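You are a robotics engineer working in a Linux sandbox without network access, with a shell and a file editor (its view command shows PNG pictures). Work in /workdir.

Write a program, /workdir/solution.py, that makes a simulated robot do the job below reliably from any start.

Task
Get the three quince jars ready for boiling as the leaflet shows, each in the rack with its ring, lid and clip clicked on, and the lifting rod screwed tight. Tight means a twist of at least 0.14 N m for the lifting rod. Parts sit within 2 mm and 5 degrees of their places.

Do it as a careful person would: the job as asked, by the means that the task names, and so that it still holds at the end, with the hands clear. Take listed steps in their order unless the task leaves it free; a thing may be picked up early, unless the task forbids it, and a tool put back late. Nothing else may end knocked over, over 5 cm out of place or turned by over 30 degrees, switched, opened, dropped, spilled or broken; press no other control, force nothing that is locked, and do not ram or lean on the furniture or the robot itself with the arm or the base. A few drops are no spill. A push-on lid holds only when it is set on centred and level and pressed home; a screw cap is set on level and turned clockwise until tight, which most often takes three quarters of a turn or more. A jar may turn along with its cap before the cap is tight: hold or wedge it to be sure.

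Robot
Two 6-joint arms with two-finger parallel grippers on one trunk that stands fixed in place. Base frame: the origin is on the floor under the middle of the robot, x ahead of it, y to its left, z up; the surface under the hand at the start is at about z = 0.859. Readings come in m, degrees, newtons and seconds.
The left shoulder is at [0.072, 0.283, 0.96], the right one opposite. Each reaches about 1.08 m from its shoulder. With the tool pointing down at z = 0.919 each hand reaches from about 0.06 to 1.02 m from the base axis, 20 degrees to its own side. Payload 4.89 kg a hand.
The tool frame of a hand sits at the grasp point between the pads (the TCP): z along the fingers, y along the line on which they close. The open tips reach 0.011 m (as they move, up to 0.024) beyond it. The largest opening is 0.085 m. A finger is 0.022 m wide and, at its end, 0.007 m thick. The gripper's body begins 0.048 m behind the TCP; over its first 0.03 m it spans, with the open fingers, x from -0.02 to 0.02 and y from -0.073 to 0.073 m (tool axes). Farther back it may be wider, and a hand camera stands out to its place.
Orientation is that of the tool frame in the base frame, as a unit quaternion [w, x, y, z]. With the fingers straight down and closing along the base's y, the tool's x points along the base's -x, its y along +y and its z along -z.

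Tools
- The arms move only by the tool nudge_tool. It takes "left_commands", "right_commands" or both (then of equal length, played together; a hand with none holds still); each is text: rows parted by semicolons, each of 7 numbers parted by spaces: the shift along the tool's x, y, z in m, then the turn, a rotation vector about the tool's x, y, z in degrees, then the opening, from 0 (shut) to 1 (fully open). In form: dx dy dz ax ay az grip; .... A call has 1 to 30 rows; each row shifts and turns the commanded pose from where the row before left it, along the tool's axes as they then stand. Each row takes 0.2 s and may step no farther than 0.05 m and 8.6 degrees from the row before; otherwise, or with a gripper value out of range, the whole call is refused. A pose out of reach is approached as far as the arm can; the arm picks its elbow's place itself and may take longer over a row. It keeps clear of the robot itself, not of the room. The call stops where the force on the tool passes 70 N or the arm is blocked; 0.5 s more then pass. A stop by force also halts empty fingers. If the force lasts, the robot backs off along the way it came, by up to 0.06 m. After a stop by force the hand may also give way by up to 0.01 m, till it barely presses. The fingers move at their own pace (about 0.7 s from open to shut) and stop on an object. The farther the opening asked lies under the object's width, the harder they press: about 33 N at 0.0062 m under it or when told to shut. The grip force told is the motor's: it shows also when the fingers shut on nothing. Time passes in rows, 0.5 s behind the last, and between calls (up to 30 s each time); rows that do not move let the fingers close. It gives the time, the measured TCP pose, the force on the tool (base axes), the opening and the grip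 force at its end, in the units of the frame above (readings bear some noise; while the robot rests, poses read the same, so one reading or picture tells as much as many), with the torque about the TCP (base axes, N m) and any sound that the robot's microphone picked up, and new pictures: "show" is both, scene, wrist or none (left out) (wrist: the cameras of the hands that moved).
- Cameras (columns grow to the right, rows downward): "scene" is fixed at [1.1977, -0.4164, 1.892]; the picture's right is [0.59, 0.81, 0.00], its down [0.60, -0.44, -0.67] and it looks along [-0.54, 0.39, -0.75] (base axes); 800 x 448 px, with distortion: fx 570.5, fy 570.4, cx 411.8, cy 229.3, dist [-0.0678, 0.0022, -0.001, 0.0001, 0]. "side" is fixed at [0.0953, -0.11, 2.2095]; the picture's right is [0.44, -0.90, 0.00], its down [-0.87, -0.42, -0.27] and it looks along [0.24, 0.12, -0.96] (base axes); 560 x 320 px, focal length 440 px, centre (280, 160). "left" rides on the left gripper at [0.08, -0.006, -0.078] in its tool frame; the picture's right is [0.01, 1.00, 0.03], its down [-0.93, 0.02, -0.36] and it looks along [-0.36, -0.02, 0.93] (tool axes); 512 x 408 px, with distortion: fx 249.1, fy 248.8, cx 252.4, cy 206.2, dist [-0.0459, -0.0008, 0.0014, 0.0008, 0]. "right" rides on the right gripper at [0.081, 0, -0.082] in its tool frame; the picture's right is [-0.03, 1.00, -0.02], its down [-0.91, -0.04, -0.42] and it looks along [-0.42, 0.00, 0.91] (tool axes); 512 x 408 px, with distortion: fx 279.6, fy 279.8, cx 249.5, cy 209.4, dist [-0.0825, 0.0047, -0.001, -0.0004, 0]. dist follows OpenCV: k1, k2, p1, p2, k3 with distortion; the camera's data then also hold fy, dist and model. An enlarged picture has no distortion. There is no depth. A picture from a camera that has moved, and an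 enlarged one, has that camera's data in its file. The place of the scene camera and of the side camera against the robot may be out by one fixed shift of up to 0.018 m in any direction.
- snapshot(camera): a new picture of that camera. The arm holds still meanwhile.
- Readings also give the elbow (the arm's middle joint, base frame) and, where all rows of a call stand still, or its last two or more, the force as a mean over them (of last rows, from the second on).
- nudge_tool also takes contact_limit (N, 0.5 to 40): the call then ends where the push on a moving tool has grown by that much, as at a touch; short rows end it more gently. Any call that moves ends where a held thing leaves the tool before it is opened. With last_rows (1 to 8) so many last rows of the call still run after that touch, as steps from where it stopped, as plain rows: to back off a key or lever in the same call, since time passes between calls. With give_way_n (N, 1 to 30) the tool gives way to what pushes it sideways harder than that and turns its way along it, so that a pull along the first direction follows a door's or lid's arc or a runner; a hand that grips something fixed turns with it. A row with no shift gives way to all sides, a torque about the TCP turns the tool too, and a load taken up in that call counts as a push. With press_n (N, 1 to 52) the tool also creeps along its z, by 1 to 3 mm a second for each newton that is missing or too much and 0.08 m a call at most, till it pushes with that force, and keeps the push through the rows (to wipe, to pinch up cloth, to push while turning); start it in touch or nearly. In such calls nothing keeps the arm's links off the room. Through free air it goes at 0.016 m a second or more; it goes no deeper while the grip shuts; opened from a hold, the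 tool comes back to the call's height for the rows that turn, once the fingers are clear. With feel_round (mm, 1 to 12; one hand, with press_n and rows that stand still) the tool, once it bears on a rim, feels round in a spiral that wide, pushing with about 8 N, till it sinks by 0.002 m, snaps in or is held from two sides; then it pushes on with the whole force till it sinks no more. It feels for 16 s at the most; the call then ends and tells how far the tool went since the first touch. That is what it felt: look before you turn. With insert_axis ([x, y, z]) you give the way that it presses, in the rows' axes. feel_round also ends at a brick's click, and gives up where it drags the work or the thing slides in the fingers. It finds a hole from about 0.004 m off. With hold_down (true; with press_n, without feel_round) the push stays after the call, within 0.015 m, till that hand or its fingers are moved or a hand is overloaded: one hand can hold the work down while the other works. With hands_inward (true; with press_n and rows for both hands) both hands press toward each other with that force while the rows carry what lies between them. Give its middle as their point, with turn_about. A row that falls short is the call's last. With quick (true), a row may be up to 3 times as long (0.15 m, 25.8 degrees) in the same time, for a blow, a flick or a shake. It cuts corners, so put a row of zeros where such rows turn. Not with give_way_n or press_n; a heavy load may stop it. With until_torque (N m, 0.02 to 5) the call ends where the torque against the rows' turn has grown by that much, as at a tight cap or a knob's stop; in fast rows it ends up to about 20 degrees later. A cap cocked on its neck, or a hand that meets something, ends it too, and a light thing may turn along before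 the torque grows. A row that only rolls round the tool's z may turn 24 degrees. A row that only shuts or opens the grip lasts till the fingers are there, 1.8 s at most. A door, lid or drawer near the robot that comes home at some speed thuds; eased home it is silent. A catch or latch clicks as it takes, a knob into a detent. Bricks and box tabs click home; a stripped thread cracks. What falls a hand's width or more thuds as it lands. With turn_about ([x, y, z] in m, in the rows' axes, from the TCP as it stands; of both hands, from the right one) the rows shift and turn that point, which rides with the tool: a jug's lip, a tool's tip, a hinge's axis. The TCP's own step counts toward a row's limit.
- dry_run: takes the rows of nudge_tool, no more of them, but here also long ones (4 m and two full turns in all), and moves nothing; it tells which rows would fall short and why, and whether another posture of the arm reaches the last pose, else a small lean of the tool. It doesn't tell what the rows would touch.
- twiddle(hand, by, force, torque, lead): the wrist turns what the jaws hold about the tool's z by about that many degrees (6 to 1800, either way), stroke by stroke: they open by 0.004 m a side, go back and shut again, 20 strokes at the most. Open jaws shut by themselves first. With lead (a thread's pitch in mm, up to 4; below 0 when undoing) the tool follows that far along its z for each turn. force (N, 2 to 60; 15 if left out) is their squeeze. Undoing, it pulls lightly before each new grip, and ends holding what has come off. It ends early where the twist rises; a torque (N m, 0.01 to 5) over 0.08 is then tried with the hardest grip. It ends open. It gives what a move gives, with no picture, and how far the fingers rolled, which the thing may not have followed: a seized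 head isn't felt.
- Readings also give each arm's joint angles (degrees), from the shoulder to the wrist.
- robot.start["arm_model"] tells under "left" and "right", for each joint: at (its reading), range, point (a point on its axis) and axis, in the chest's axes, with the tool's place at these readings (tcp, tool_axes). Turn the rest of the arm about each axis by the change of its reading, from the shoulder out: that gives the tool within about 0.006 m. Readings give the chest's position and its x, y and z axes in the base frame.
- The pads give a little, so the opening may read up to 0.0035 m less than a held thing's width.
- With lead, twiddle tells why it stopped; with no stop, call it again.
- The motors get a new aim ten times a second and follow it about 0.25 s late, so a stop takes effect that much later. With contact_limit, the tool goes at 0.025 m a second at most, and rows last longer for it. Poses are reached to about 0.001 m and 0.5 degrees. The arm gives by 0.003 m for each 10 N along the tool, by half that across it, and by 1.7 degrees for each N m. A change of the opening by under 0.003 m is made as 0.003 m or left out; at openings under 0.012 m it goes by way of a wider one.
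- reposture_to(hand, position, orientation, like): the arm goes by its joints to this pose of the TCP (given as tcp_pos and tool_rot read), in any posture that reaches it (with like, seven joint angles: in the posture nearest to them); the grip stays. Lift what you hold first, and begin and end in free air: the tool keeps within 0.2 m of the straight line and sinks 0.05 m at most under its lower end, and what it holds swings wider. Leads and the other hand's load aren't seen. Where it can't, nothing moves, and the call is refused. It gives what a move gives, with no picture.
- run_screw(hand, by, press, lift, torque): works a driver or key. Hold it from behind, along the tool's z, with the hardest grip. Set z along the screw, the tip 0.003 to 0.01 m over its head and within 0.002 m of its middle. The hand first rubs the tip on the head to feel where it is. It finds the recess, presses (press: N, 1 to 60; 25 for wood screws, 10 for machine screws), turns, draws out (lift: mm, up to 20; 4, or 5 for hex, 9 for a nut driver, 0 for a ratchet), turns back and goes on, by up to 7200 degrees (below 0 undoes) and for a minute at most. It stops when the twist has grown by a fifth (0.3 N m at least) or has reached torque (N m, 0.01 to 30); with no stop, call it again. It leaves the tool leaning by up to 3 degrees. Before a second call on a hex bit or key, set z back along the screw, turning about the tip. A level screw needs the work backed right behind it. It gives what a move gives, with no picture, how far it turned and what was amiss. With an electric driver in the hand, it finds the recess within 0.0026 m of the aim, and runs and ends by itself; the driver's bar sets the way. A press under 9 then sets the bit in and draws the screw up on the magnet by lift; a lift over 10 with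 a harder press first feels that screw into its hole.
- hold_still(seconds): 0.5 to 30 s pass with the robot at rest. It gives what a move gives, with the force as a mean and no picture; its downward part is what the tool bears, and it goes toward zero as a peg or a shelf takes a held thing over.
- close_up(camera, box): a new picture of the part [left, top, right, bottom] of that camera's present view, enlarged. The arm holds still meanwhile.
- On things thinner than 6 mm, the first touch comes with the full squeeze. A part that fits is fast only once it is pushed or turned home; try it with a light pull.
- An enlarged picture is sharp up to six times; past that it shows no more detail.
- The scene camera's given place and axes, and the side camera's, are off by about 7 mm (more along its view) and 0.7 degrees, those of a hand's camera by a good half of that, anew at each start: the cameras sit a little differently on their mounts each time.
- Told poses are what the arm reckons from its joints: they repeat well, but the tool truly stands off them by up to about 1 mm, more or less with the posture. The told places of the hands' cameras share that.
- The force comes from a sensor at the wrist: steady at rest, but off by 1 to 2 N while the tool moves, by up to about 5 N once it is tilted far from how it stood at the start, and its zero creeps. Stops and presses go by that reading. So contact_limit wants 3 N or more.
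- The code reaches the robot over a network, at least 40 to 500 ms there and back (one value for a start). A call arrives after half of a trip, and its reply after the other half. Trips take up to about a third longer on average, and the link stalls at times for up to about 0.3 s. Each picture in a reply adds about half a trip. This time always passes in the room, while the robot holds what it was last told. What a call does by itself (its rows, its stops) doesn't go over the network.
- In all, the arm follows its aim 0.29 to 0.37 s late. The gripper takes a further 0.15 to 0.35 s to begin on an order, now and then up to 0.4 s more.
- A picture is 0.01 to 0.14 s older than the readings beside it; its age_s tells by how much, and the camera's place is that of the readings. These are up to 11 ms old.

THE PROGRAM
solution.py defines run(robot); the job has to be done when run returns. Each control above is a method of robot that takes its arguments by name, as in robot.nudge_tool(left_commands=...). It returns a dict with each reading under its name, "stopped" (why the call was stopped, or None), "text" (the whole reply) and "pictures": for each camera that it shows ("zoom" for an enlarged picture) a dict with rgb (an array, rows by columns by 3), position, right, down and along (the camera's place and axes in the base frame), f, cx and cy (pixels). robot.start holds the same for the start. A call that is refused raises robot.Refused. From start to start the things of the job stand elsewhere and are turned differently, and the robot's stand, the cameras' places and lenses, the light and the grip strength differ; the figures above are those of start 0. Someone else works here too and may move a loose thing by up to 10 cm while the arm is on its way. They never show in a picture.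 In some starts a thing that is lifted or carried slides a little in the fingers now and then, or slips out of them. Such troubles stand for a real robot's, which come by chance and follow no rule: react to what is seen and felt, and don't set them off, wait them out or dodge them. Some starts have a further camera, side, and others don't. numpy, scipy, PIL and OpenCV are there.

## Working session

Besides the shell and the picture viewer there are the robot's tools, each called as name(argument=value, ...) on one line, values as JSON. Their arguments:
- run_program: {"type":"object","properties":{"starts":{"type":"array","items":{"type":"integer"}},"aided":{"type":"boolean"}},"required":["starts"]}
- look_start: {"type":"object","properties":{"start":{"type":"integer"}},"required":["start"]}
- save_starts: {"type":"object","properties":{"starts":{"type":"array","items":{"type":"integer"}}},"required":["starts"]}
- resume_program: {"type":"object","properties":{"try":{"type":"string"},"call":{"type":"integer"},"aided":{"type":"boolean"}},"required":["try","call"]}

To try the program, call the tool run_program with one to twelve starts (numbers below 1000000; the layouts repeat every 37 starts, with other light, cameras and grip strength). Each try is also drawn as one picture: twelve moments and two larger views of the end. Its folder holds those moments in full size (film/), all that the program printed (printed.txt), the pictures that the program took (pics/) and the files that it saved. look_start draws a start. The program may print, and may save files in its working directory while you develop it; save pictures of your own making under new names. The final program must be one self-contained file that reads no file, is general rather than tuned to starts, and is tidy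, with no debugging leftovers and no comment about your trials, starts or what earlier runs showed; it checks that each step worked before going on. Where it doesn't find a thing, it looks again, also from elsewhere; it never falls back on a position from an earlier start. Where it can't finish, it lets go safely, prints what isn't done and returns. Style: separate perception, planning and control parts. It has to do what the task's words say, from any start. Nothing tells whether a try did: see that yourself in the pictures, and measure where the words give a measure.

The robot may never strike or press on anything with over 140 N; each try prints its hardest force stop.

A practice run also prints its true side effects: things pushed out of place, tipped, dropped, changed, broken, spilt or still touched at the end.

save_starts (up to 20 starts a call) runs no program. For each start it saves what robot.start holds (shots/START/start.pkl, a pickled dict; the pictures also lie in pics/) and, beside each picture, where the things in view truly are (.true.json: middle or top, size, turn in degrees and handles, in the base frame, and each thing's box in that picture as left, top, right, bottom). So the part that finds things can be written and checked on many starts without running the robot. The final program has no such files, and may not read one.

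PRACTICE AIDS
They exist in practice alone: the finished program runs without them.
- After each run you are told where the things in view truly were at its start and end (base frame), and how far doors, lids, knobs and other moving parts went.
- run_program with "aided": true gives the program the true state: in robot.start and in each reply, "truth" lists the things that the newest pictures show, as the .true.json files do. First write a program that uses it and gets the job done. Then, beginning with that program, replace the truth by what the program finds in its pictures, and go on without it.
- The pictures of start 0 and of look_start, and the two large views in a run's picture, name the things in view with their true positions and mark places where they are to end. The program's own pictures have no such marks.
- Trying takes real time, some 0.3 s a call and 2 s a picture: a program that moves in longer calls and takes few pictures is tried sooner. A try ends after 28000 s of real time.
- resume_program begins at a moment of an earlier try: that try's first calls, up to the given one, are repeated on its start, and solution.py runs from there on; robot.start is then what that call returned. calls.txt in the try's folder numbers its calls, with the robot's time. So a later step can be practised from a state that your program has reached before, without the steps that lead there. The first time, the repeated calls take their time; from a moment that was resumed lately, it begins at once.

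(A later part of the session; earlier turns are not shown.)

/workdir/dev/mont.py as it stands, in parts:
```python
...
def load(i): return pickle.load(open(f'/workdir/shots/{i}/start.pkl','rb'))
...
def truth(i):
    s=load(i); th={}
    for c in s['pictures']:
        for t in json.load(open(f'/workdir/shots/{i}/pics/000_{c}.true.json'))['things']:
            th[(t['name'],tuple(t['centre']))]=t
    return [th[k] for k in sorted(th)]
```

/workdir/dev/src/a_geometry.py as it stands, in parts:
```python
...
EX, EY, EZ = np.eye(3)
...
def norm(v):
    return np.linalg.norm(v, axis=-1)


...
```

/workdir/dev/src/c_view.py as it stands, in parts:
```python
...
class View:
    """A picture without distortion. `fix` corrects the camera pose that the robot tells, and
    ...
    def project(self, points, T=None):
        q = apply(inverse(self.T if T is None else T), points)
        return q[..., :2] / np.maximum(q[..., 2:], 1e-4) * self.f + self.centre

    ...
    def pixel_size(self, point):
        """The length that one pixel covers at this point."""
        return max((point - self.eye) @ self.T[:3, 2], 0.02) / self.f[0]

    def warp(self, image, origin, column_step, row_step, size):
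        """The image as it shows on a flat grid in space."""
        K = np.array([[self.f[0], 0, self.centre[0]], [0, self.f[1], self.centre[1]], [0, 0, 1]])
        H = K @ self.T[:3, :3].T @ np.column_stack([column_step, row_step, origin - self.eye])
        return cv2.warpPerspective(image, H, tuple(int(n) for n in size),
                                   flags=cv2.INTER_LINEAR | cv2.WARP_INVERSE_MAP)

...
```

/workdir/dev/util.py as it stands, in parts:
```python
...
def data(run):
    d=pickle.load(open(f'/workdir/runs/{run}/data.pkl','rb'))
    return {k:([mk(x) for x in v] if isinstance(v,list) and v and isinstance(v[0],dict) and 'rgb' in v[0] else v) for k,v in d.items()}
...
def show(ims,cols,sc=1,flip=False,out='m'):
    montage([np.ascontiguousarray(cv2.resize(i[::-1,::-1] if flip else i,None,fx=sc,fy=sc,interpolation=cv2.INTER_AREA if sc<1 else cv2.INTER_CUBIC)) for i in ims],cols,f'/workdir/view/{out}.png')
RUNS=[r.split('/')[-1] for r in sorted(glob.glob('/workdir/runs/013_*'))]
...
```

```bash
cd /workdir && cat dev/src/n_job.py dev/dbg.py dev/build.sh dev/lg.sh dev/util.py dev/ed.py
```

```text
# ======================================================================================
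# Control: the job
# ======================================================================================

STUD = 3
THREAD_PITCH = 1.25 * MM
THREAD_LENGTH = 8.5 * MM
TIGHT = 0.28


class Job:
    """The steps of the leaflet. Seats 0 to 2 are the rack's collars; the rod goes on the STUD."""

    TRIES = 8

    def __init__(self, robot):
        self.link, self.planner = Link(robot), Planner()
        left, right = self.hands = [Hand(self.link, self.planner, name) for name in ("left", "right")]
        left.other, right.other = right, left
        self.lookout = Lookout(self.hands, self.planner)
        self.to_do = [kind for kind in (jar, ring, lid, clip) for _ in SEATS] + [rod]
        self.felt = np.empty((0, 3))

    def work(self):
        self.attempt(self.lookout.scan_room)
        for hand in self.hands:
            self.attempt(self.lookout.calibrate, hand)
        rack = self.lookout.rack
        parts = {kind: kind(rack.scale) for kind in set(self.to_do)}
        seats = itertools.cycle(np.argsort(-apply(rack.T, SEATS)[:, 0]))
        while self.to_do:
            kind = self.to_do[0]
            self.felt = self.felt[:0]
            self.attempt(self.install, parts[kind], STUD if kind is rod else next(seats))
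            del self.to_do[0]

    def attempt(self, step, *arguments):
        """Does a step, and after a setback gets clear and tries it again."""
        for _ in range(self.TRIES):
            try:
                for hand in self.hands:
                    hand.withdraw()
                return step(*arguments)
            except Missing:
                raise
            except Setback as setback:
                print(f"Trying again: {setback}.")
                if isinstance(setback, Astray):
                    self.lookout.follow_up(setback.part, setback.place)
                if isinstance(setback, RackMoved):
                    self.lookout.rack = self.lookout.search_rack(min(self.hands, key=lambda hand: bool(hand.load)))
        raise Setback("too many tries have failed")

    def finish(self):
        """Puts down what is still held and takes the hands away."""
        for hand in sorted(self.hands, key=lambda hand: hand.load is not None):
            try:
                if hand.load:
                    self.put_down(hand)
                hand.withdraw()
                hand.park()
            except (Setback, self.link.robot.Refused) as setback:
                print(f"While clearing away: {setback}.")

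    def install(self, part, seat):
        hand = next((hand for hand in self.hands if hand.load), None) or self.pick(part)
        if not hand.load.grip.placing:
            hand = self.hand_over(hand)
        place = self.line_up(hand, seat)
        goal = place @ inverse(hand.load.T)
        {"clip": self.click_on, "rod": self.screw_on}.get(part.name, self.set_on)(hand, goal)
        hand.withdraw()
        self.check_seated(hand, part, seat, place)

    def pick(self, part):
        """Finds such a part and lifts it; returns the hand that holds it."""
        sighting = self.lookout.locate(part)
        hand, middle = sighting.hand, part.middle(sighting.T)
        try:
            grip, goal, opening = self.planner.grip(hand, part, sighting.T,
                                                    np.vstack([sighting.obstacles, self.felt]))
        except Setback:
            self.lookout.follow_up(part, middle, first=False)
            raise
        hand.travel(self.planner.raised(hand, backed(goal, 0.04), -goal[:3, 2]), opening)
        T = sighting.T
        if not hand.feel(backed(goal, 0.04)):
            T = self.lookout.confirm(sighting)
            goal = T @ inverse(sighting.T) @ goal
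        self.take(hand, part, T, grip, goal, middle)
        hand.withdraw()
        return hand

    def take(self, hand, part, T, grip, goal, source):
        """Goes in along the fingers and shuts them. A thin part is taken with the tips down on
        what it lies on."""
        opening = hand.opening
        thin = np.ptp(part.shape.cloud[:, 2]) < 6 * MM
        touched = hand.feel(backed(goal, 0.012))
        if not touched:
            hand.settle(backed(goal, 0.012))
            left = apply(inverse(hand.tool), goal[:3, 3])[2]
            touched = (hand.feel(backed(hand.aim, -left - 5 * MM), 0.6 * MM, 3) if thin
                       else hand.feel(backed(hand.aim, -left), 2 * MM))
        if apply(inverse(hand.tool), goal[:3, 3])[2] > 5 * MM:
            tips = box_cloud(gripper_boxes(opening)[:2])
            self.felt = np.vstack([self.felt, apply(hand.tool, tips[tips[:, 2] > tips[:, 2].max() - MM])])
            hand.move(backed(hand.aim, 0.04), step=0.01)
            raise Astray(part, source, "could not be reached")
        if touched and not thin:
            hand.move(backed(hand.aim, tip_reach(grip.width) - tip_reach(opening) + MM))
        width = hand.grip(0)
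        if not max(grip.width - 5 * MM, MM / 2) < width < grip.width + 3 * MM:
            hand.grip(opening)
            hand.move(backed(hand.aim, 0.04), step=0.01)
            raise Astray(part, source, "did not come between the fingers as planned")
        held = inverse(hand.tool) @ T
        hand.load = Load(part, grip, held, width, source)

    def hand_over(self, giver):
        """Passes the load to the other hand, which is returned."""
        taker, load = giver.other, giver.load
        for _ in range(3):
            taker.park()
            meeting, grip = self.planner.handover(giver, self.lookout.rack)
            giver.travel(meeting)
            if self.lookout.measure_offered(giver, grip) < 6 * MM:
                break
        T = giver.tool @ load.T
        goal = T @ grip.T
        taker.move(backed(goal, 0.05), opening=grip.width + 2 * grip.gaps[0])
        taker.grip(taker.opening)
        self.take(taker, load.part, T, grip, goal, load.source)
        giver.release()
        giver.move(backed(giver.aim, 0.08), step=0.015)
        return taker

    def put_down(self, hand):
        """Sets the load down where it came from."""
        load = hand.load
        hand.other.park()
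        over = pose(axes(-EZ, y=hand.aim[:3, 1]))
        over = shifted(over, load.source - load.part.middle(over @ load.T))
        hand.travel(self.planner.raised(hand, over))
        hand.feel(shifted(hand.aim, -EZ * self.planner.TRAVEL_HEIGHT))
        hand.release()
        hand.withdraw()

    def seat_pose(self, part, seat):
        """Where the part belongs: on the stud, in a collar, or on the jar that stands there."""
        rack = self.lookout.rack
        place = np.zeros(3) if seat == STUD else SEATS[seat] * rack.scale
        place = next((T[:3, 3] for _, other, T in self.lookout.fitted if other == seat), place)
        return rack.T @ pose(p=[*place[:2], part.seat])

    def line_up(self, hand, seat):
        """Brings the load close over its seat, by sight; returns the pose that it is to end in."""
        load, part, lookout = hand.load, hand.load.part, self.lookout

        def goal():
            return self.seat_pose(part, seat) @ turn @ inverse(load.T)

        def measure():
            before = goal()
            lookout.measure_load(hand, lookout.watch(hand, part, hand.tool @ load.T, seat))
            return apart(before @ load.T, goal() @ load.T, part.shape.cloud)

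        for _ in range(3):
            hand.other.park()
            turn = self.planner.placing(hand, self.seat_pose(part, seat), lookout.fitted_cloud(seat))
            hand.travel(self.planner.raised(hand, goal()))
            if measure() < 0.01:
                break
        for _ in range(4):
            entry = shifted(goal(), EZ * (part.entry + 4 * MM))
            hand.move(shifted(entry, EZ * max(hand.aim[2, 3] - entry[2, 3], 0)))
            if hand.feel(entry):
                raise Setback(f"something is in the way of the {part.name}")
            if measure() < 2.5 * MM:
                entry = shifted(goal(), EZ * (part.entry + 2 * MM))
                hand.move(entry)
                hand.settle(entry)
                return goal() @ load.T
        raise Setback(f"the {part.name} does not keep still in the fingers")

    def lower(self, hand, goal, beyond, step=1.5 * MM, limit=4):
        """Goes straight down till it touches; returns how high it has stayed over the goal."""
        depth = hand.tool[2, 3] - goal[2, 3] + beyond
        hand.move(shifted(hand.aim, -EZ * depth), step=step, contact_limit=limit)
        return hand.tool[2, 3] - goal[2, 3]

    def set_on(self, hand, goal):
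        part = hand.load.part
        if self.lower(hand, goal, (0.5 if part.name == "ring" else 3) * MM) > 3 * MM:
            raise Setback(f"the {part.name} does not go down on its seat")
        hand.release()

    def click_on(self, hand, goal):
        if self.lower(hand, goal, 2 * MM) > 6 * MM:
            raise Setback("the clip does not go down over the lid")
        for force in (15, 25, 35, 44, 52):
            hand.move(*[hand.aim] * 5, press_n=force)
            if "snap" in self.link.reply["text"] or "click" in self.link.reply["text"]:
                break
        hand.release()

    def screw_on(self, hand, goal):
        self.lower(hand, goal, -5 * MM, MM)
        hand.load = None
        for _ in range(4):
            reply = self.link.call("twiddle", hand=hand.name, by=1080, lead=THREAD_PITCH / MM, torque=TIGHT)
            hand.aim, hand.opening = hand.tool, hand.width
            if reply["stopped"]:
                break

    def check_seated(self, hand, part, seat, place):
        """Looks whether the part has stayed in its place, and notes it as fitted."""
        lookout = self.lookout
        place = inverse(lookout.rack.T) @ place
        filled = lookout.rack.filled
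        lookout.rack.filled = tuple({*filled, seat} - {STUD})
        hand.grip(FULL_OPENING)
        views = lookout.watch(hand, part, lookout.rack.T @ place, seat)
        score, T = best_fit(part.shape, lookout.rack.T @ place, views)
        level = fit_outline(part.shape, lookout.rack.T @ place, views, 2 * MM, np.eye(6)[:2])
        if not self.judge(part, seat, score, T, level, lookout.rack.T @ place, views) and part.name not in ("clip", "rod"):
            lookout.rack.filled = filled
            raise Astray(part, part.middle(T), "does not sit right")
        lookout.fitted.append((part, seat, inverse(lookout.rack.T) @ level))

    def judge(self, part, seat, score, T, level, place, views):
        offset = part.middle(T) - part.middle(place)
        return (score > 0.45 and norm(offset[:2]) < 2.5 * MM and abs(offset[2]) < 2 * MM
                and angle_between(T[:3, 2], EZ) < 5 and colour_match(part, T, views) > 0.2)


def run(robot):
    cv2.setNumThreads(1)
    job = Job(robot)
    try:
        job.work()
    except (Setback, robot.Refused) as setback:
        print(f"Giving up: {setback}.")
    finally:
        job.finish()
    if job.to_do:
        print("Not fitted:", ", ".join(kind.__name__ for kind in job.to_do))
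    else:
        print("All three jars are closed in the rack, and the lifting rod is tight.")


NAMES={'jar':'bottling jar','lid':'glass lid','ring':'rubber ring','rod':'lifting rod','clip':'spring clip'}
RECS=[]
def slim(v): return {k:x for k,x in v.__dict__.items() if k not in('rgb','free','edges')}
def note(kind,views=(),**kw):
    RECS.append(dict(kind=kind,n=LOG.n,views=[slim(v) for v in views],scale=JOB.lookout.rack and JOB.lookout.rack.scale,table=JOB.planner.table,**kw))
    pickle.dump(RECS,open('recs.pkl','wb'))
def true_of(part,T):
    L=[t for tt in getattr(LOG,'truths',[])[::-1] for t in tt if t['name']==NAMES[part.name]]
    return min(L,key=lambda t:norm(np.array(t['centre'])-part.middle(T))) if L else None
def vs(part,T):
    t=true_of(part,T); s=f'at {np.round(part.middle(T),3).tolist()} tilt {angle_between(T[:3,2],EZ):.0f} yaw {heading(T[:3,0]):.0f}'
    return s+(f' ERR {np.round((part.middle(T)-t["centre"])/MM,1).tolist()} true tilt {t["tilt"]} yaw {t["yaw"]:.0f}' if t else '')
def hook(cls,name):
    def deco(f):
        old=cls[name] if isinstance(cls,dict) else getattr(cls,name)
        new=lambda *a,**k:f(old,*a,**k)
        cls.__setitem__(name,new) if isinstance(cls,dict) else setattr(cls,name,new)
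    return deco
@hook(Hand,'look')
def _(old,s,*a):
    v=old(s,*a); v.n=LOG.n; v.k=LOG.pics; LOG.pics+=1; return v
@hook(Setback,'__init__')
def _(old,s,*a): old(s,*a); dbg('!! SETBACK',*a)
@hook(Job,'__init__')
def _(old,s,r):
    global JOB; JOB=s; old(s,r)
@hook(Job,'install')
def _(old,s,part,seat):
    dbg('==',part.name,int(seat),f'call {LOG.n} cpu {time.process_time():.0f}'); L=s.lookout
    note('state',rack=(L.rack.T,L.rack.scale,L.rack.filled),fitted=[(p.name,k,T) for p,k,T in L.fitted],tall=s.planner.tall,fix=[h.fix for h in s.hands],aims=[(h.aim,h.opening) for h in s.hands],leads={p.name:list(v) for p,v in L.leads.items()},todo=len(s.to_do),loaded=any(h.load for h in s.hands))
    return old(s,part,seat)
@hook(Lookout,'inspect')
def _(old,s,part,place):
    dbg('== inspect',part.name,place); r=old(s,part,place)
    if r is None: dbg('== nothing there')
    else: note('sighting',r.views,part=part.name,T=r.T,obstacles=r.obstacles,true=true_of(part,r.T))
    return r
@hook(Lookout,'convincing')
def _(old,s,part,score,T,views):
    dbg('== seen',part.name,f'score {score:.2f}',[round(float(agreement(part.shape,T,[v])),2) for v in views],f'col {colour_match(part,T,views):.2f}',vs(part,T)); note('inspect',views,part=part.name,T=T,score=score,true=true_of(part,T)); return old(s,part,score,T,views)
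@hook(Lookout,'confirm')
def _(old,s,g):
    T=old(s,g); dbg('== confirm',np.round((g.part.middle(T)-g.part.middle(g.T))/MM,1)); return T
@hook(Planner,'grip')
def _(old,s,hand,part,T,obs):
    g,goal,op=old(s,hand,part,T,obs); dbg('== grip',f'cost {g.cost:.1f} placing {g.placing} w {g.width/MM:.0f} open {op/MM:.0f} lean {angle_between(goal[:3,2],-EZ):.0f} roll {hand.arm.roll(goal):.0f} room {clearance(shifted(goal,EZ*.004),gripper_boxes(op),obs)/MM:.1f}'); return g,goal,op
@hook(Planner,'handover')
def _(old,s,giver,*a):
    T,g=old(s,giver,*a); dbg('== handover',T[:3,3],T[:3,2],g.placing); return T,g
@hook(globals(),'fit_held')
def _(old,shape,T0,tool,views):
    score,T=old(shape,T0,tool,views); part=[h.load.part for h in JOB.hands if h.load][0]
    dbg('== held',f'score {score:.2f}',[round(float(agreement(shape,T,[v])),2) for v in views],'d',np.round((part.middle(T)-part.middle(T0))@tool[:3,:3]/MM,1),np.round(rotvec(T[:3,:3]@T0[:3,:3].T)@tool[:3,:3],1),vs(part,T)); note('held',views,part=part.name,T=T,T0=T0,tool=tool,score=score,true=true_of(part,T)); return score,T
@hook(globals(),'spot_rack')
def _(old,view,z,filled=()):
    r=old(view,z,filled); note('spot',[view],z=z,filled=filled,T=r and r.T,known=JOB.lookout.rack and JOB.lookout.rack.T)
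    if r is None: dbg('-- no rack in',view.n)
    return r
@hook(globals(),'refit_rack')
def _(old,view,guess,known):
    r=old(view,guess,known); dbg('-- rack',view.n,r and np.round((r.centre-known.centre)/MM,1)); return r
@hook(Job,'lower')
def _(old,*a,**k):
    r=old(*a,**k); dbg('== lowered, high by',round(r/MM,1)); return r
@hook(Job,'judge')
def _(old,s,part,seat,score,T,level,place,views):
    t=true_of(part,place)
    dbg('== SEATED',part.name,f'free {score:.2f}',np.round((part.middle(T)-part.middle(place))/MM,1),f'{angle_between(T[:3,2],EZ):.0f}deg level {agreement(part.shape,level,views):.2f}',np.round((level-place)[:2,3]/MM,1),'| place',vs(part,place)); note('seated',views,part=part.name,T=T,place=place,true=t)
    return old(s,part,seat,score,T,level,place,views)
@hook(globals(),'run')
def _(old,robot):
    import traceback
    try: old(Rec(robot))
    except Exception: dbg(traceback.format_exc()); print('CRASH',[l for l in traceback.format_exc().split('\n') if '^^' not in l][-4:])
@hook(Job,'work')
def _(old,s):
    if LOG.start.get('t',0)<1: return old(s)
    run_,call=json.load(open('/workdir/dev/resume.json')); R=[r for r in pickle.load(open(f'/workdir/runs/{run_}/recs.pkl','rb')) if r['kind']=='state' and r['n']==call][0]
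    L=s.lookout; L.rack=Rack(*R['rack']); s.planner.table=R['table']; s.planner.tall=R['tall']; parts={k.__name__:k(L.rack.scale) for k in set(s.to_do)}
    L.fitted=[(parts[n],k,T) for n,k,T in R['fitted']]
    for h,f,(a,o) in zip(s.hands,R['fix'],R['aims']): h.fix=f; h.aim=a; h.opening=o
    tr=LOG.snapshot(camera='scene')['truth']
    for n,p in parts.items(): L.leads[p]=R['leads'].get(n) or [np.array(t['centre']) for t in tr if t['name']==NAMES[n] and norm((t['centre']-L.rack.centre)[:2])>.09]
    seats=list(np.argsort(-apply(L.rack.T,SEATS)[:,0]))*4+[STUD]; del s.to_do[:-R['todo']]
    while s.to_do:
        s.felt=s.felt[:0]; s.attempt(s.install,parts[s.to_do[0].__name__],seats[-len(s.to_do)]); del s.to_do[0]
#!/bin/bash
# build.sh [exp file]: without argument builds the final program
cd /workdir
if [ -z "$1" ]; then cat dev/src/*.py > solution.py; else cat dev/src/*.py dev/rec.py "$@" > solution.py; fi
python3 -c "import ast;ast.parse(open('/workdir/solution.py').read())"
#!/bin/bash
# lg.sh run from_pattern nlines [all]
f=$(ls -d /workdir/runs/$1 | tail -1)/log.txt
if [ -z "$4" ]; then grep -v '^#\|^--' $f; else grep -v 'close_up' $f | sed 's/nudge_tool //;s/_commands//;s/\[[0-9]*s\] //;s/the commanded pose is now the measured one//;s/the force on the tool changed by as much as was asked/touch/' ; fi | sed -n "/$2/,\$p" | head -$3 | sed 's/ at \[[^]]*\]//;s/, /,/g' | cut -c1-${W:-170}
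import sys,time,pickle,glob,json; sys.path.insert(0,'/workdir'); sys.path.insert(0,'/workdir/dev')
from mont import *
for _f in sorted(glob.glob('/workdir/dev/src/*.py')): exec(compile(open(_f).read(),_f,'exec'))
np.set_printoptions(precision=3,suppress=True,linewidth=160)
def mk(d):
    v=View.__new__(View); v.__dict__.update(d)
    if v.rgb.ndim<3: v.rgb=cv2.imdecode(v.rgb,1)
    return v
def data(run):
    d=pickle.load(open(f'/workdir/runs/{run}/data.pkl','rb'))
    return {k:([mk(x) for x in v] if isinstance(v,list) and v and isinstance(v[0],dict) and 'rgb' in v[0] else v) for k,v in d.items()}
def rect(v,T,xr,yr,res=0.1,grid=5,s=1):
    gx=np.arange(xr[0],xr[1],res); gy=np.arange(yr[1],yr[0],-res); X,Y=np.meshgrid(gx,gy)
    uv=v.project(apply(T,np.stack([X,Y,0*X],-1)*MM*s)).astype(np.float32)
    im=cv2.remap(v.rgb,uv[...,0],uv[...,1],cv2.INTER_CUBIC)
    for x in np.arange(np.ceil(xr[0]/grid)*grid,xr[1],grid):
        c=int(round((x-xr[0])/res)); im[::4,c]=(255,255,0); cv2.putText(im,str(int(x)),(c,12),0,0.35,(255,0,0),1)
    for y in np.arange(np.ceil(yr[0]/grid+.01)*grid,yr[1],grid):
        c=int(round((yr[1]-y)/res)); im[c,::4]=(255,255,0); cv2.putText(im,str(int(y)),(0,c),0,0.35,(255,0,0),1)
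    return im
def pic(f):
    p=json.load(open(f[:-4]+'.json')); p['rgb']=cv2.imread(f)[...,::-1]; return p
def show(ims,cols,sc=1,flip=False,out='m'):
    montage([np.ascontiguousarray(cv2.resize(i[::-1,::-1] if flip else i,None,fx=sc,fy=sc,interpolation=cv2.INTER_AREA if sc<1 else cv2.INTER_CUBIC)) for i in ims],cols,f'/workdir/view/{out}.png')
RUNS=[r.split('/')[-1] for r in sorted(glob.glob('/workdir/runs/013_*'))]
def overlay(v,shape,T,rad=.05,size=256,col=(255,0,255),text=None,others=()):
    m=apply(T,shape.middle); c=v.project(m); h=rad/v.pixel_size(m); k=size/(2*h)
    A=np.array([[k,0,-k*(c[0]-h)],[0,k,-k*(c[1]-h)]]); im=cv2.warpAffine(v.rgb,A,(size,size),flags=cv2.INTER_CUBIC)
    for sh,TT,cl in ((shape,T,col),*others):
        if cl is None: continue
        p,_=seen_outline(sh,TT,v)
        for q in v.project(p)*k+A[:,2]:
            x,y=int(round(q[0])),int(round(q[1]))
            if 0<=x<size and 0<=y<size: im[y,x]=cl; im[y:y+(size>200)+1,x]=cl
    if text: cv2.putText(im,text,(2,12),0,.42,(0,0,0),3); cv2.putText(im,text,(2,12),0,.42,(255,255,0),1)
    return im
def recs(run,*kinds):
    run=glob.glob(f'/workdir/runs/{run}')[0]; R=[r for r in pickle.load(open(run+'/recs.pkl','rb')) if not kinds or r['kind'] in kinds]
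    for r in R: r['run']=run
    return R
import functools
@functools.cache
def zooms(run): return sorted(glob.glob(run+'/pics/*zoom.png'),key=lambda f:int(f.split('/')[-1].split('_')[0]))
def views_of(r):
    out=[]
    for d in r['views']:
        v=View.__new__(View); v.__dict__.update(d); v.rgb=np.ascontiguousarray(cv2.imread(zooms(r['run'])[d['k']])[...,::-1]); out.append(v)
    return out
def part_of(r): return globals()[r['part']](r['scale'])
def dots(v,P,col=(255,0,255),im=None):
    im=v.rgb.copy() if im is None else im
    for q in v.project(P): cv2.circle(im,(int(np.clip(q[0],-9,9999)),int(np.clip(q[1],-9,9999))),1,col,-1)
    return im
def sub(p,*pairs):
    p=p if p.startswith('/') else '/workdir/dev/src/'+p; s=open(p).read()
    for a,b in zip(pairs[::2],pairs[1::2]):
        assert s.count(a)==1,(p,a,s.count(a)); s=s.replace(a,b)
    open(p,'w').write(s)
def span(p,a,b,new):
    """replace from a up to (not including) b"""
    p=p if p.startswith('/') else '/workdir/dev/src/'+p; s=open(p).read(); assert s.count(a)==1,(p,a,s.count(a))
    i=s.index(a); j=s.index(b,i+1) if b else len(s); open(p,'w').write(s[:i]+new+s[j:])
```

```bash
cd /workdir && cat dev/rec.py dev/mont.py dev/m.py && ls shots/3 shots/3/pics && python3 - <<'E'
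import sys; sys.path.insert(0,'dev')
from util import *
d=data(RUNS[0]); print(list(d.keys()))
E
```

```text
import pickle, time, json
class Rec:
    """dev only: logs calls"""
    def __init__(s,robot):
        s.r=robot; s.start=robot.start; s.Refused=robot.Refused; s.n=0; s.f=open('log.txt','w'); s.truth=robot.start.get('truth'); s.t0=time.time(); s.truths=[]; s.pics=0
        global LOG; LOG=s
        if not all(h in s.start.get('pictures',{}) for h in ('left','right')) or 'left_tcp_pos' not in s.start:
            st=dict(robot.hold_still(seconds=0.5)); st['pictures']={h:robot.snapshot(camera=h)['pictures'][h] for h in ('left','right')}
            if 'arm_model' in s.start: st['arm_model']=s.start['arm_model']
            s.start=st; s.n=3
    def say(s,*a): print(*a,file=s.f,flush=True)
    def __getattr__(s,tool):
        def call(**kw):
            t=time.time()
            rep=getattr(s.r,tool)(**kw); s.n+=1
            h='left' if 'left_commands' in kw else 'right' if 'right_commands' in kw else kw.get('hand')
            o={k:(v.count(';')+1 if 'commands' in k else v) for k,v in kw.items()}
            line=f'#{s.n} [{time.time()-s.t0:.0f}s] t={rep.get("t")} {tool} {o}'
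            if h: line+=f' p={rep[h+"_tcp_pos"]} F={rep[h+"_force"]} M={rep[h+"_torque"]} w={rep[h+"_grip_width"]} ff={rep[h+"_finger_force"]}'
            if rep.get('stopped'): line+=' STOP: '+str(rep['stopped'])
            extra=[l for l in rep['text'].split('\n') if l and not l.startswith(('left_','right_','t:','chest','left joints','right joints','stops so far','stopped in'))]
            if extra and tool not in('close_up','snapshot'): line+=' | '+' / '.join(extra)
            s.say(line)
            if rep.get('truth'): s.truth=rep['truth']; s.truths=(s.truths+[rep['truth']])[-2:]
            return rep
        return call
def dbg(*a): LOG.say(*[np.round(x,4).tolist() if isinstance(x,(np.ndarray,float)) else x for x in a])
def tru(name,near=None):
    L=[t for t in LOG.truth if t['name']==name]
    if near is not None: L.sort(key=lambda t:norm(np.array(t['centre'])-near))
    return L
import pickle, numpy as np, cv2, sys
def load(i): return pickle.load(open(f'/workdir/shots/{i}/start.pkl','rb'))
def montage(ims, cols, out=None):
    h=max(i.shape[0] for i in ims); w=max(i.shape[1] for i in ims)
    rows=(len(ims)+cols-1)//cols
    M=np.zeros((rows*h,cols*w,3),np.uint8)
    for k,i in enumerate(ims):
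        r,c=divmod(k,cols); M[r*h:r*h+i.shape[0],c*w:c*w+i.shape[1]]=i
    if out: cv2.imwrite(out,M[...,::-1])
    return M
import json
def truth(i):
    s=load(i); th={}
    for c in s['pictures']:
        for t in json.load(open(f'/workdir/shots/{i}/pics/000_{c}.true.json'))['things']:
            th[(t['name'],tuple(t['centre']))]=t
    return [th[k] for k in sorted(th)]
import sys,cv2,numpy as np,glob
sys.path.insert(0,'/workdir/dev')
from mont import montage
# usage: m.py cols rot180(0/1) scale files...
cols=int(sys.argv[1]); rot=int(sys.argv[2]); sc=float(sys.argv[3]); ims=[]
for f in sys.argv[4:]:
    i=cv2.imread(f)[...,::-1]
    if rot: i=i[::-1,::-1]
    i=np.ascontiguousarray(cv2.resize(i,None,fx=sc,fy=sc,interpolation=cv2.INTER_AREA if sc<1 else cv2.INTER_CUBIC))
    cv2.putText(i,f.split('/')[-1][:-4],(3,14),0,0.5,(255,255,0),1)
    ims.append(i)
montage(ims,cols,'/workdir/view/m.png')
shots/3:
pics
start.pkl

shots/3/pics:
000_left.json
000_left.png
000_left.true.json
000_right.json
000_right.png
000_right.true.json
000_scene.json
000_scene.png
000_scene.true.json
000_side.json
000_side.png
000_side.true.json
['aheadleft', 'aheadright', 'tall', 'rackleft', 'mountleft', 'surveyleft', 'truthleft', 'near spring clip 0', 'truth near spring clip 0', 'near bottling jar 1', 'truth near bottling jar 1', 'near spring clip 2', 'truth near spring clip 2', 'near spring clip 3', 'truth near spring clip 3', 'near bottling jar 4', 'truth near bottling jar 4', 'near bottling jar 5', 'truth near bottling jar 5', 'near lifting rod 6', 'truth near lifting rod 6', 'rackright', 'mountright', 'surveyright', 'truthright', 'near rubber ring 0', 'truth near rubber ring 0', 'near glass lid 1', 'truth near glass lid 1', 'near glass lid 2', 'truth near glass lid 2', 'near rubber ring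 3', 'truth near rubber ring 3', 'near rubber ring 4', 'truth near rubber ring 4', 'near glass lid 5', 'truth near glass lid 5', 'truth']
```

```bash
cd /workdir && python3 - <<'E'
import sys; sys.path.insert(0,'dev')
from util import *
ims=[]
for r in RUNS:
    d=data(r); 
    L=[t for k in d if k.startswith('truth') for t in (d[k] or []) if 'leaflet' in t['name']]
    n=int(r.split('start')[1])%37
    L=L or [t for t in truth(n) if 'leaflet' in t['name']]
    t=L[0]; 
    if r==RUNS[0]: print(t)
    c=np.array(t['centre']); V=d['aheadleft']+d['aheadright']
    v=min(V,key=lambda v:norm(v.project(c)-v.size/2))
    p=v.project(c); h=0.2/v.pixel_size(c); k=300/(2*h)
    ims.append(cv2.warpAffine(v.rgb,np.array([[k,0,-k*(p[0]-h)],[0,k,-k*(p[1]-h*.8)]]),(300,240),flags=cv2.INTER_CUBIC))
show(ims,4,1,True)
ims=[]
for n in (3,26,33,30,11,2):
    s=load(n); p=s['pictures'].get('side') or s['pictures']['scene']; v=View(p)
    ims.append(v.warp(v.rgb,np.array([1.0,0.6,0.87]),-EY*.0025,-EX*.0025,(400,260)))
show(ims,3,1,out='m2')
E
```

```text
Traceback (most recent call last):
  File "<stdin>", line 6, in <module>
TypeError: string indices must be integers, not 'str'
```

View /workdir/view/m.png

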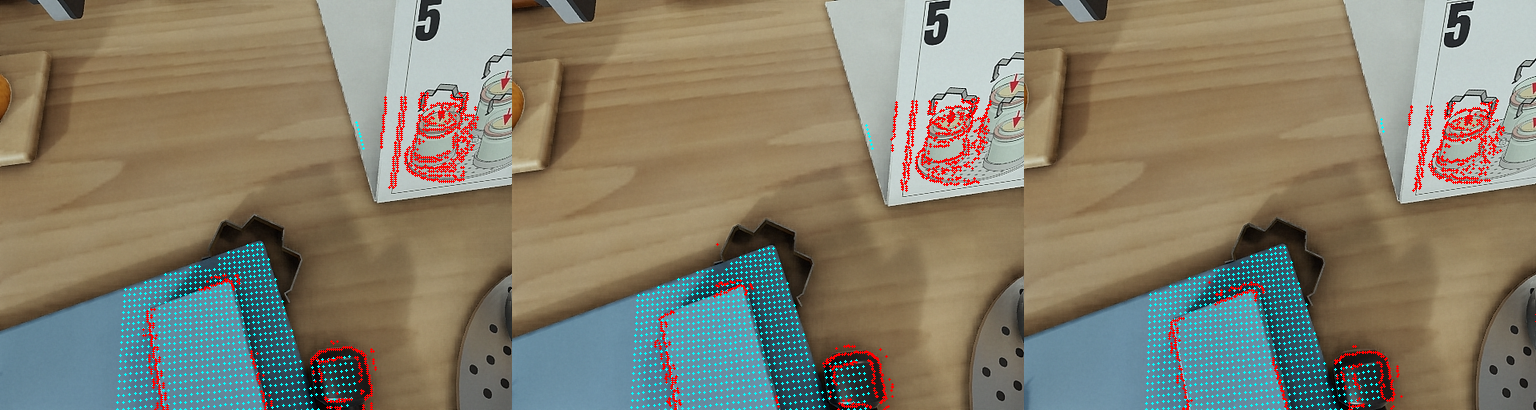

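View /workdir/view/m2.png

```text
The path /workdir/view/m2.png does not exist. Please provide a valid path.
```

```bash
cd /workdir && python3 - <<'E'
import sys; sys.path.insert(0,'dev')
from util import *
ims=[]
for r in RUNS:
    d=data(r); 
    n=int(r.split('start')[1])%37
    L=[t for t in truth(n) if 'leaflet' in t['name']]
    c=np.array(L[0]['centre']) if L else d['rackleft'][0][:3,3]+[.22,0,.12]
    V=d['aheadleft']+d['aheadright']
    v=min(V,key=lambda v:norm(v.project(c)-v.size/2))
    p=v.project(c); h=0.22/v.pixel_size(c); k=340/(2*h)
    ims.append(cv2.warpAffine(v.rgb,np.array([[k,0,-k*(p[0]-h)],[0,k,-k*(p[1]-h*.7)]]),(340,240),flags=cv2.INTER_CUBIC))
show(ims,4,1,True)
ims=[]
for n in (3,26,33,30,11,2):
    s=load(n); p=s['pictures'].get('side') or s['pictures']['scene']; v=View(p)
    ims.append(v.warp(v.rgb,np.array([1.0,0.6,0.87]),-EY*.0025,-EX*.0025,(400,260)))
show(ims,3,1,out='m2')
E
```

```text
(no output)
```

View /workdir/view/m.png

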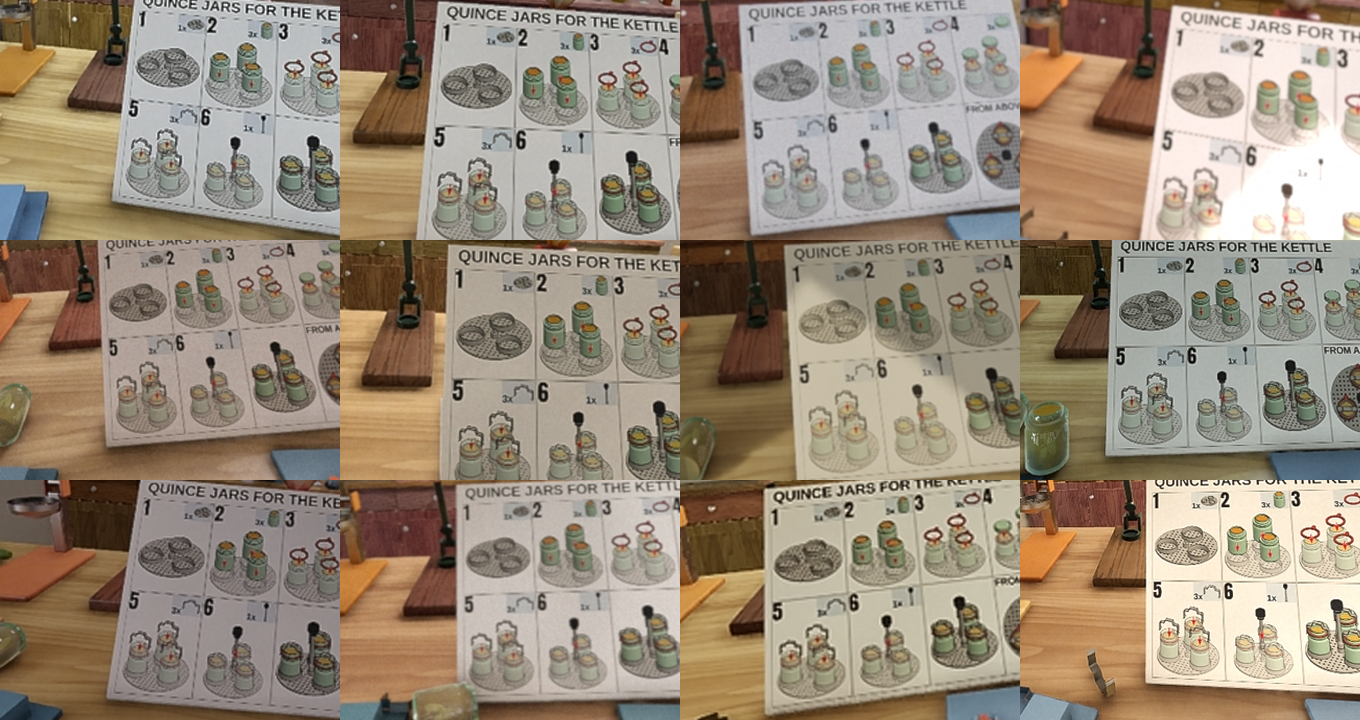

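View /workdir/view/m2.png

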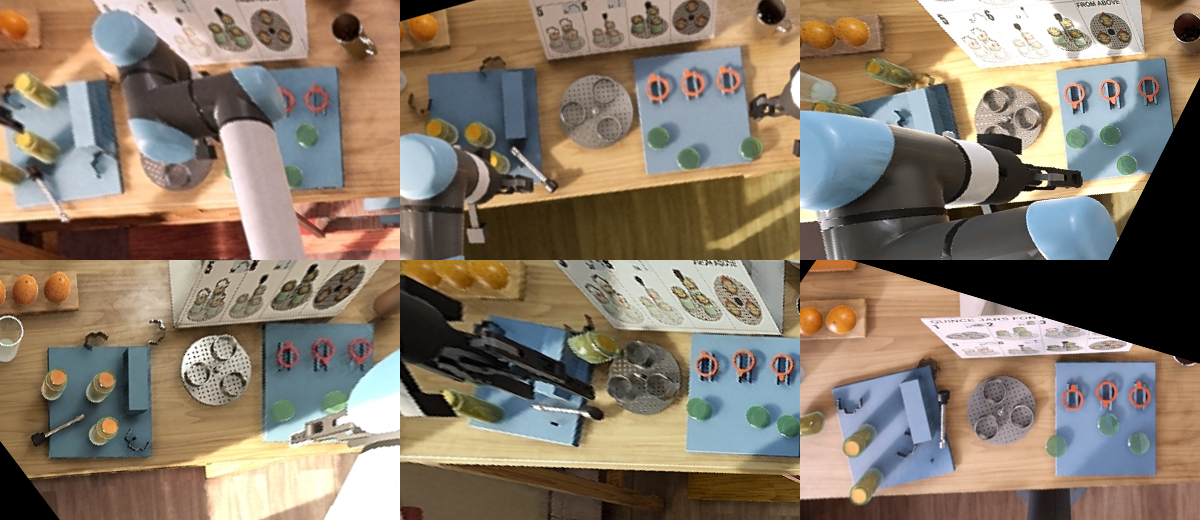

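```bash
cd /workdir
W=330 dev/lg.sh 017_start29 '== rod' 400 all | tail -32 | head -26; grep -n 'lowered' -B3 -A8 runs/017_start0/log.txt | sed -n '/press_n/p' | cut -c1-260 | head -8; W=200 dev/lg.sh 017_start29 '== confirm' 14 all
```

```text
#1013 t=1760.4 {'right': 1} p=[0.4892,0.1385,1.1249] F=[2.0,-0.3,0.1] M=[0.02,0.21,0.21] w=0.0485 ff=0.1
#1014 t=1761.5 {'right': 1} p=[0.4874,0.1382,1.1236] F=[2.2,-0.5,-0.4] M=[0.08,0.24,0.21] w=0.0485 ff=0.1
#1015 t=1762.6 {'right': 1} p=[0.4897,0.1391,1.1252] F=[1.9,-0.2,0.1] M=[0.0,0.2,0.2] w=0.0485 ff=0.0
#1016 t=1764.6 {'right': 6,'contact_limit': 4} p=[0.4898,0.1475,1.1162] F=[1.7,0.0,0.3] M=[-0.04,0.18,0.18] w=0.0485 ff=0.1
#1017 t=1766.3 {'right': 1} p=[0.4894,0.1474,1.1163] F=[-0.2,-0.9,0.4] M=[0.06,0.29,0.28] w=0.0314 ff=32.7
#1018 t=1767.8 {'left': 1} p=[0.4889,0.215,1.0699] F=[1.1,-1.0,0.9] M=[0.24,0.09,-0.14] w=0.0257 ff=0.1
#1019 t=1769.8 {'left': 6} p=[0.4888,0.2698,1.1284] F=[0.3,-0.8,1.0] M=[0.23,-0.01,-0.09] w=0.0257 ff=0.1
#1020 t=1775.7 {'left': 20} p=[0.4197,0.4192,1.2183] F=[-0.4,-0.6,0.6] M=[0.08,-0.07,0.01] w=0.0851 ff=0.1
#1021 t=1781.8 {'right': 26} p=[0.4875,0.0149,1.1421] F=[0.7,0.7,-0.6] M=[-0.12,0.13,0.02] w=0.0314 ff=33.0
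#1022 t=1785.3 {'left': 13} p=[0.4258,0.1717,1.2334] F=[-0.1,-0.3,1.7] M=[0.17,0.02,-0.02] w=0.0851 ff=0.0
-- rack 1023 [-0.2,-0.5,0.5]
-- rack 1024 [0.3,-0.8,0.4]
== held score 0.71 [0.62,0.71] d [2.5,0.1,5.2] [-0.0,0.7,-0.0] tilt 1 yaw 33 ERR [-0.7,-0.4,0.4] true tilt 1 yaw -157
#1027 t=1790.6 {'right': 1} p=[0.4883,0.016,1.1416] F=[0.6,0.1,-0.8] M=[-0.01,0.08,0.01] w=0.0314 ff=33.1
#1028 t=1794.8 {'right': 4,'contact_limit': 4} p=[0.4881,0.0155,1.059] F=[1.1,0.0,-0.5] M=[0.01,0.18,0.03] w=0.0314 ff=33.3
#1029 t=1796.6 {'left': 5} p=[0.425,0.1713,1.1451] F=[-0.5,-1.6,1.4] M=[0.3,-0.05,0.05] w=0.0851 ff=0.1
-- rack 1030 [0.4,0.5,-0.1]
-- rack 1031 [0.4,-0.4,-0.1]
== held score 0.75 [0.68,0.73] d [-0.8,0.2,0.7] [0.6,0.1,-0.0] tilt 1 yaw 33 ERR [-0.2,-0.2,-0.5] true tilt 0 yaw -157
#1034 t=1801.8 {'right': 1} p=[0.489,0.0149,1.0572] F=[1.1,0.1,-0.5] M=[-0.01,0.16,0.03] w=0.0314 ff=32.8
#1035 t=1804.3 {'right': 11,'contact_limit': 4} p=[0.4887,0.0156,1.0497] F=[1.7,2.7,-0.1] M=[-0.18,0.15,0.0] w=0.0314 ff=32.7 STOP: stopped in row 9 (right hand): touch; the commanded pose now lies on the row's line,as far along as the tool got
== lowered,high by 8.0
#1036 t=1873.5 twiddle {'hand': 'right','by': 1080,'lead': 1.25,'torque': 0.28} p=[0.4882,0.0153,1.0474] F=[0.7,0.4,0.0] M=[-0.07,0.13,0.03] w=0.0472 ff=0.0 | fingers rolled: 1050.0 / strokes: 7
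#1037 t=1940.7 twiddle {'hand': 'right','by': 1080,'lead': 1.25,'torque': 0.28} p=[0.4882,0.0156,1.0449] F=[0.7,-0.1,-0.2] M=[0.0,0.12,0.01] w=0.0472 ff=0.0 | fingers rolled: 900.0 / strokes: 6
#1038 t=1991.6 twiddle {'hand': 'right','by': 1080,'lead': 1.25,'torque': 0.28} p=[0.4883,0.0158,1.0439] F=[0.7,-0.2,-0.1] M=[0.0,0.11,0.02] w=0.0472 ff=0.0 STOP: the twist at the wrist rose to the torque asked for | fingers rolled: 407.0 / strokes: 5 / stopped: the twist at the wrist rose to the torque asked for
#1039 t=1993.2 {'right': 1} p=[0.4883,0.0158,1.0439] F=[1.2,-0.3,-0.2] M=[0.01,0.18,0.02] w=0.0851 ff=0.2
943-#780 [1337s] t=1476.7 nudge_tool {'right_commands': 5, 'press_n': 15} p=[0.594, 0.1324, 0.9733] F=[1.7, 0.8, 15.5] M=[0.01, 0.12, -0.01] w=0.0116 ff=33.2 | heard: snap
1024-#844 [1506s] t=1616.8 nudge_tool {'right_commands': 5, 'press_n': 15} p=[0.5349, 0.0593, 0.9736] F=[-0.1, -1.4, 14.9] M=[-0.09, 0.29, 0.0] w=0.0116 ff=33.0
1025-#845 [1511s] t=1618.8 nudge_tool {'right_commands': 5, 'press_n': 25} p=[0.5352, 0.0596, 0.9724] F=[-1.8, -2.9, 23.6] M=[-0.11, 0.34, 0.01] w=0.0116 ff=32.1 | heard: snap
1108-#911 [1671s] t=1757.9 nudge_tool {'right_commands': 5, 'press_n': 15} p=[0.5014, 0.1473, 0.9736] F=[0.5, -0.6, 15.5] M=[0.08, 0.09, 0.0] w=0.0116 ff=32.5
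1109-#912 [1676s] t=1760.0 nudge_tool {'right_commands': 5, 'press_n': 25} p=[0.5016, 0.1478, 0.9726] F=[-0.6, -1.8, 25.3] M=[0.08, 0.15, -0.01] w=0.0116 ff=33.0 | heard: snap
== confirm [-0.1,0.2,0.0]
#188 t=257.1 {'left': 3,'contact_limit': 4} p=[0.3823,0.3318,0.9547] F=[-0.5,0.3,0.3] M=[-0.06,-0.07,0.01] w=0.0693 ff=0.2
#189 t=258.1 {'left': 1} p=[0.3815,0.3324,0.9543] F=[-1.3,0.1,0.4] M=[-0.02,-0.19,0.01] w=0.0693 ff=0.1
#190 t=259.3 {'left': 1} p=[0.3821,0.3318,0.9546] F=[-1.4,0.1,0.8] M=[-0.03,-0.2,0.01] w=0.0693 ff=0.0
#191 t=260.4 {'left': 1} p=[0.3814,0.3323,0.9535] F=[-0.1,-0.9,-0.1] M=[0.13,-0.02,0.0] w=0.0693 ff=0.1
#192 t=261.4 {'left': 1} p=[0.3815,0.3319,0.9547] F=[0.3,-0.5,0.7] M=[0.04,0.02,-0.02] w=0.0693 ff=0.1
#193 t=263.5 {'left': 6,'contact_limit': 4} p=[0.3819,0.3318,0.9424] F=[0.2,0.3,0.3] M=[-0.07,-0.01,-0.01] w=0.0693 ff=0.1
#194 t=265.8 {'left': 1} p=[0.3819,0.3317,0.9427] F=[0.0,-0.3,0.7] M=[-0.01,-0.08,-0.01] w=0.0528 ff=32.9
#195 t=268.3 {'left': 8} p=[0.3815,0.332,1.0566] F=[0.0,0.3,-2.8] M=[-0.05,-0.01,0.0] w=0.0528 ff=32.6
#196 t=273.2 {'left': 20} p=[0.5434,0.0039,1.0574] F=[-0.5,0.8,-1.1] M=[-0.14,-0.09,-0.03] w=0.0528 ff=32.2
#197 t=276.9 {'right': 14} p=[0.529,-0.1687,1.1915] F=[0.2,-0.5,0.4] M=[0.01,0.01,0.05] w=0.0851 ff=0.1
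-- rack 198 [-0.3,-0.6,-0.8]
-- rack 199 [-0.5,-0.4,-1.1]
== held score 0.78 [0.72,0.74] d [-0.7,-0.5,-0.6] [0.4,-0.1,0.0] tilt 1 yaw -162 ERR [-0.2,-0.4,0.1] true tilt 0 yaw -160
```

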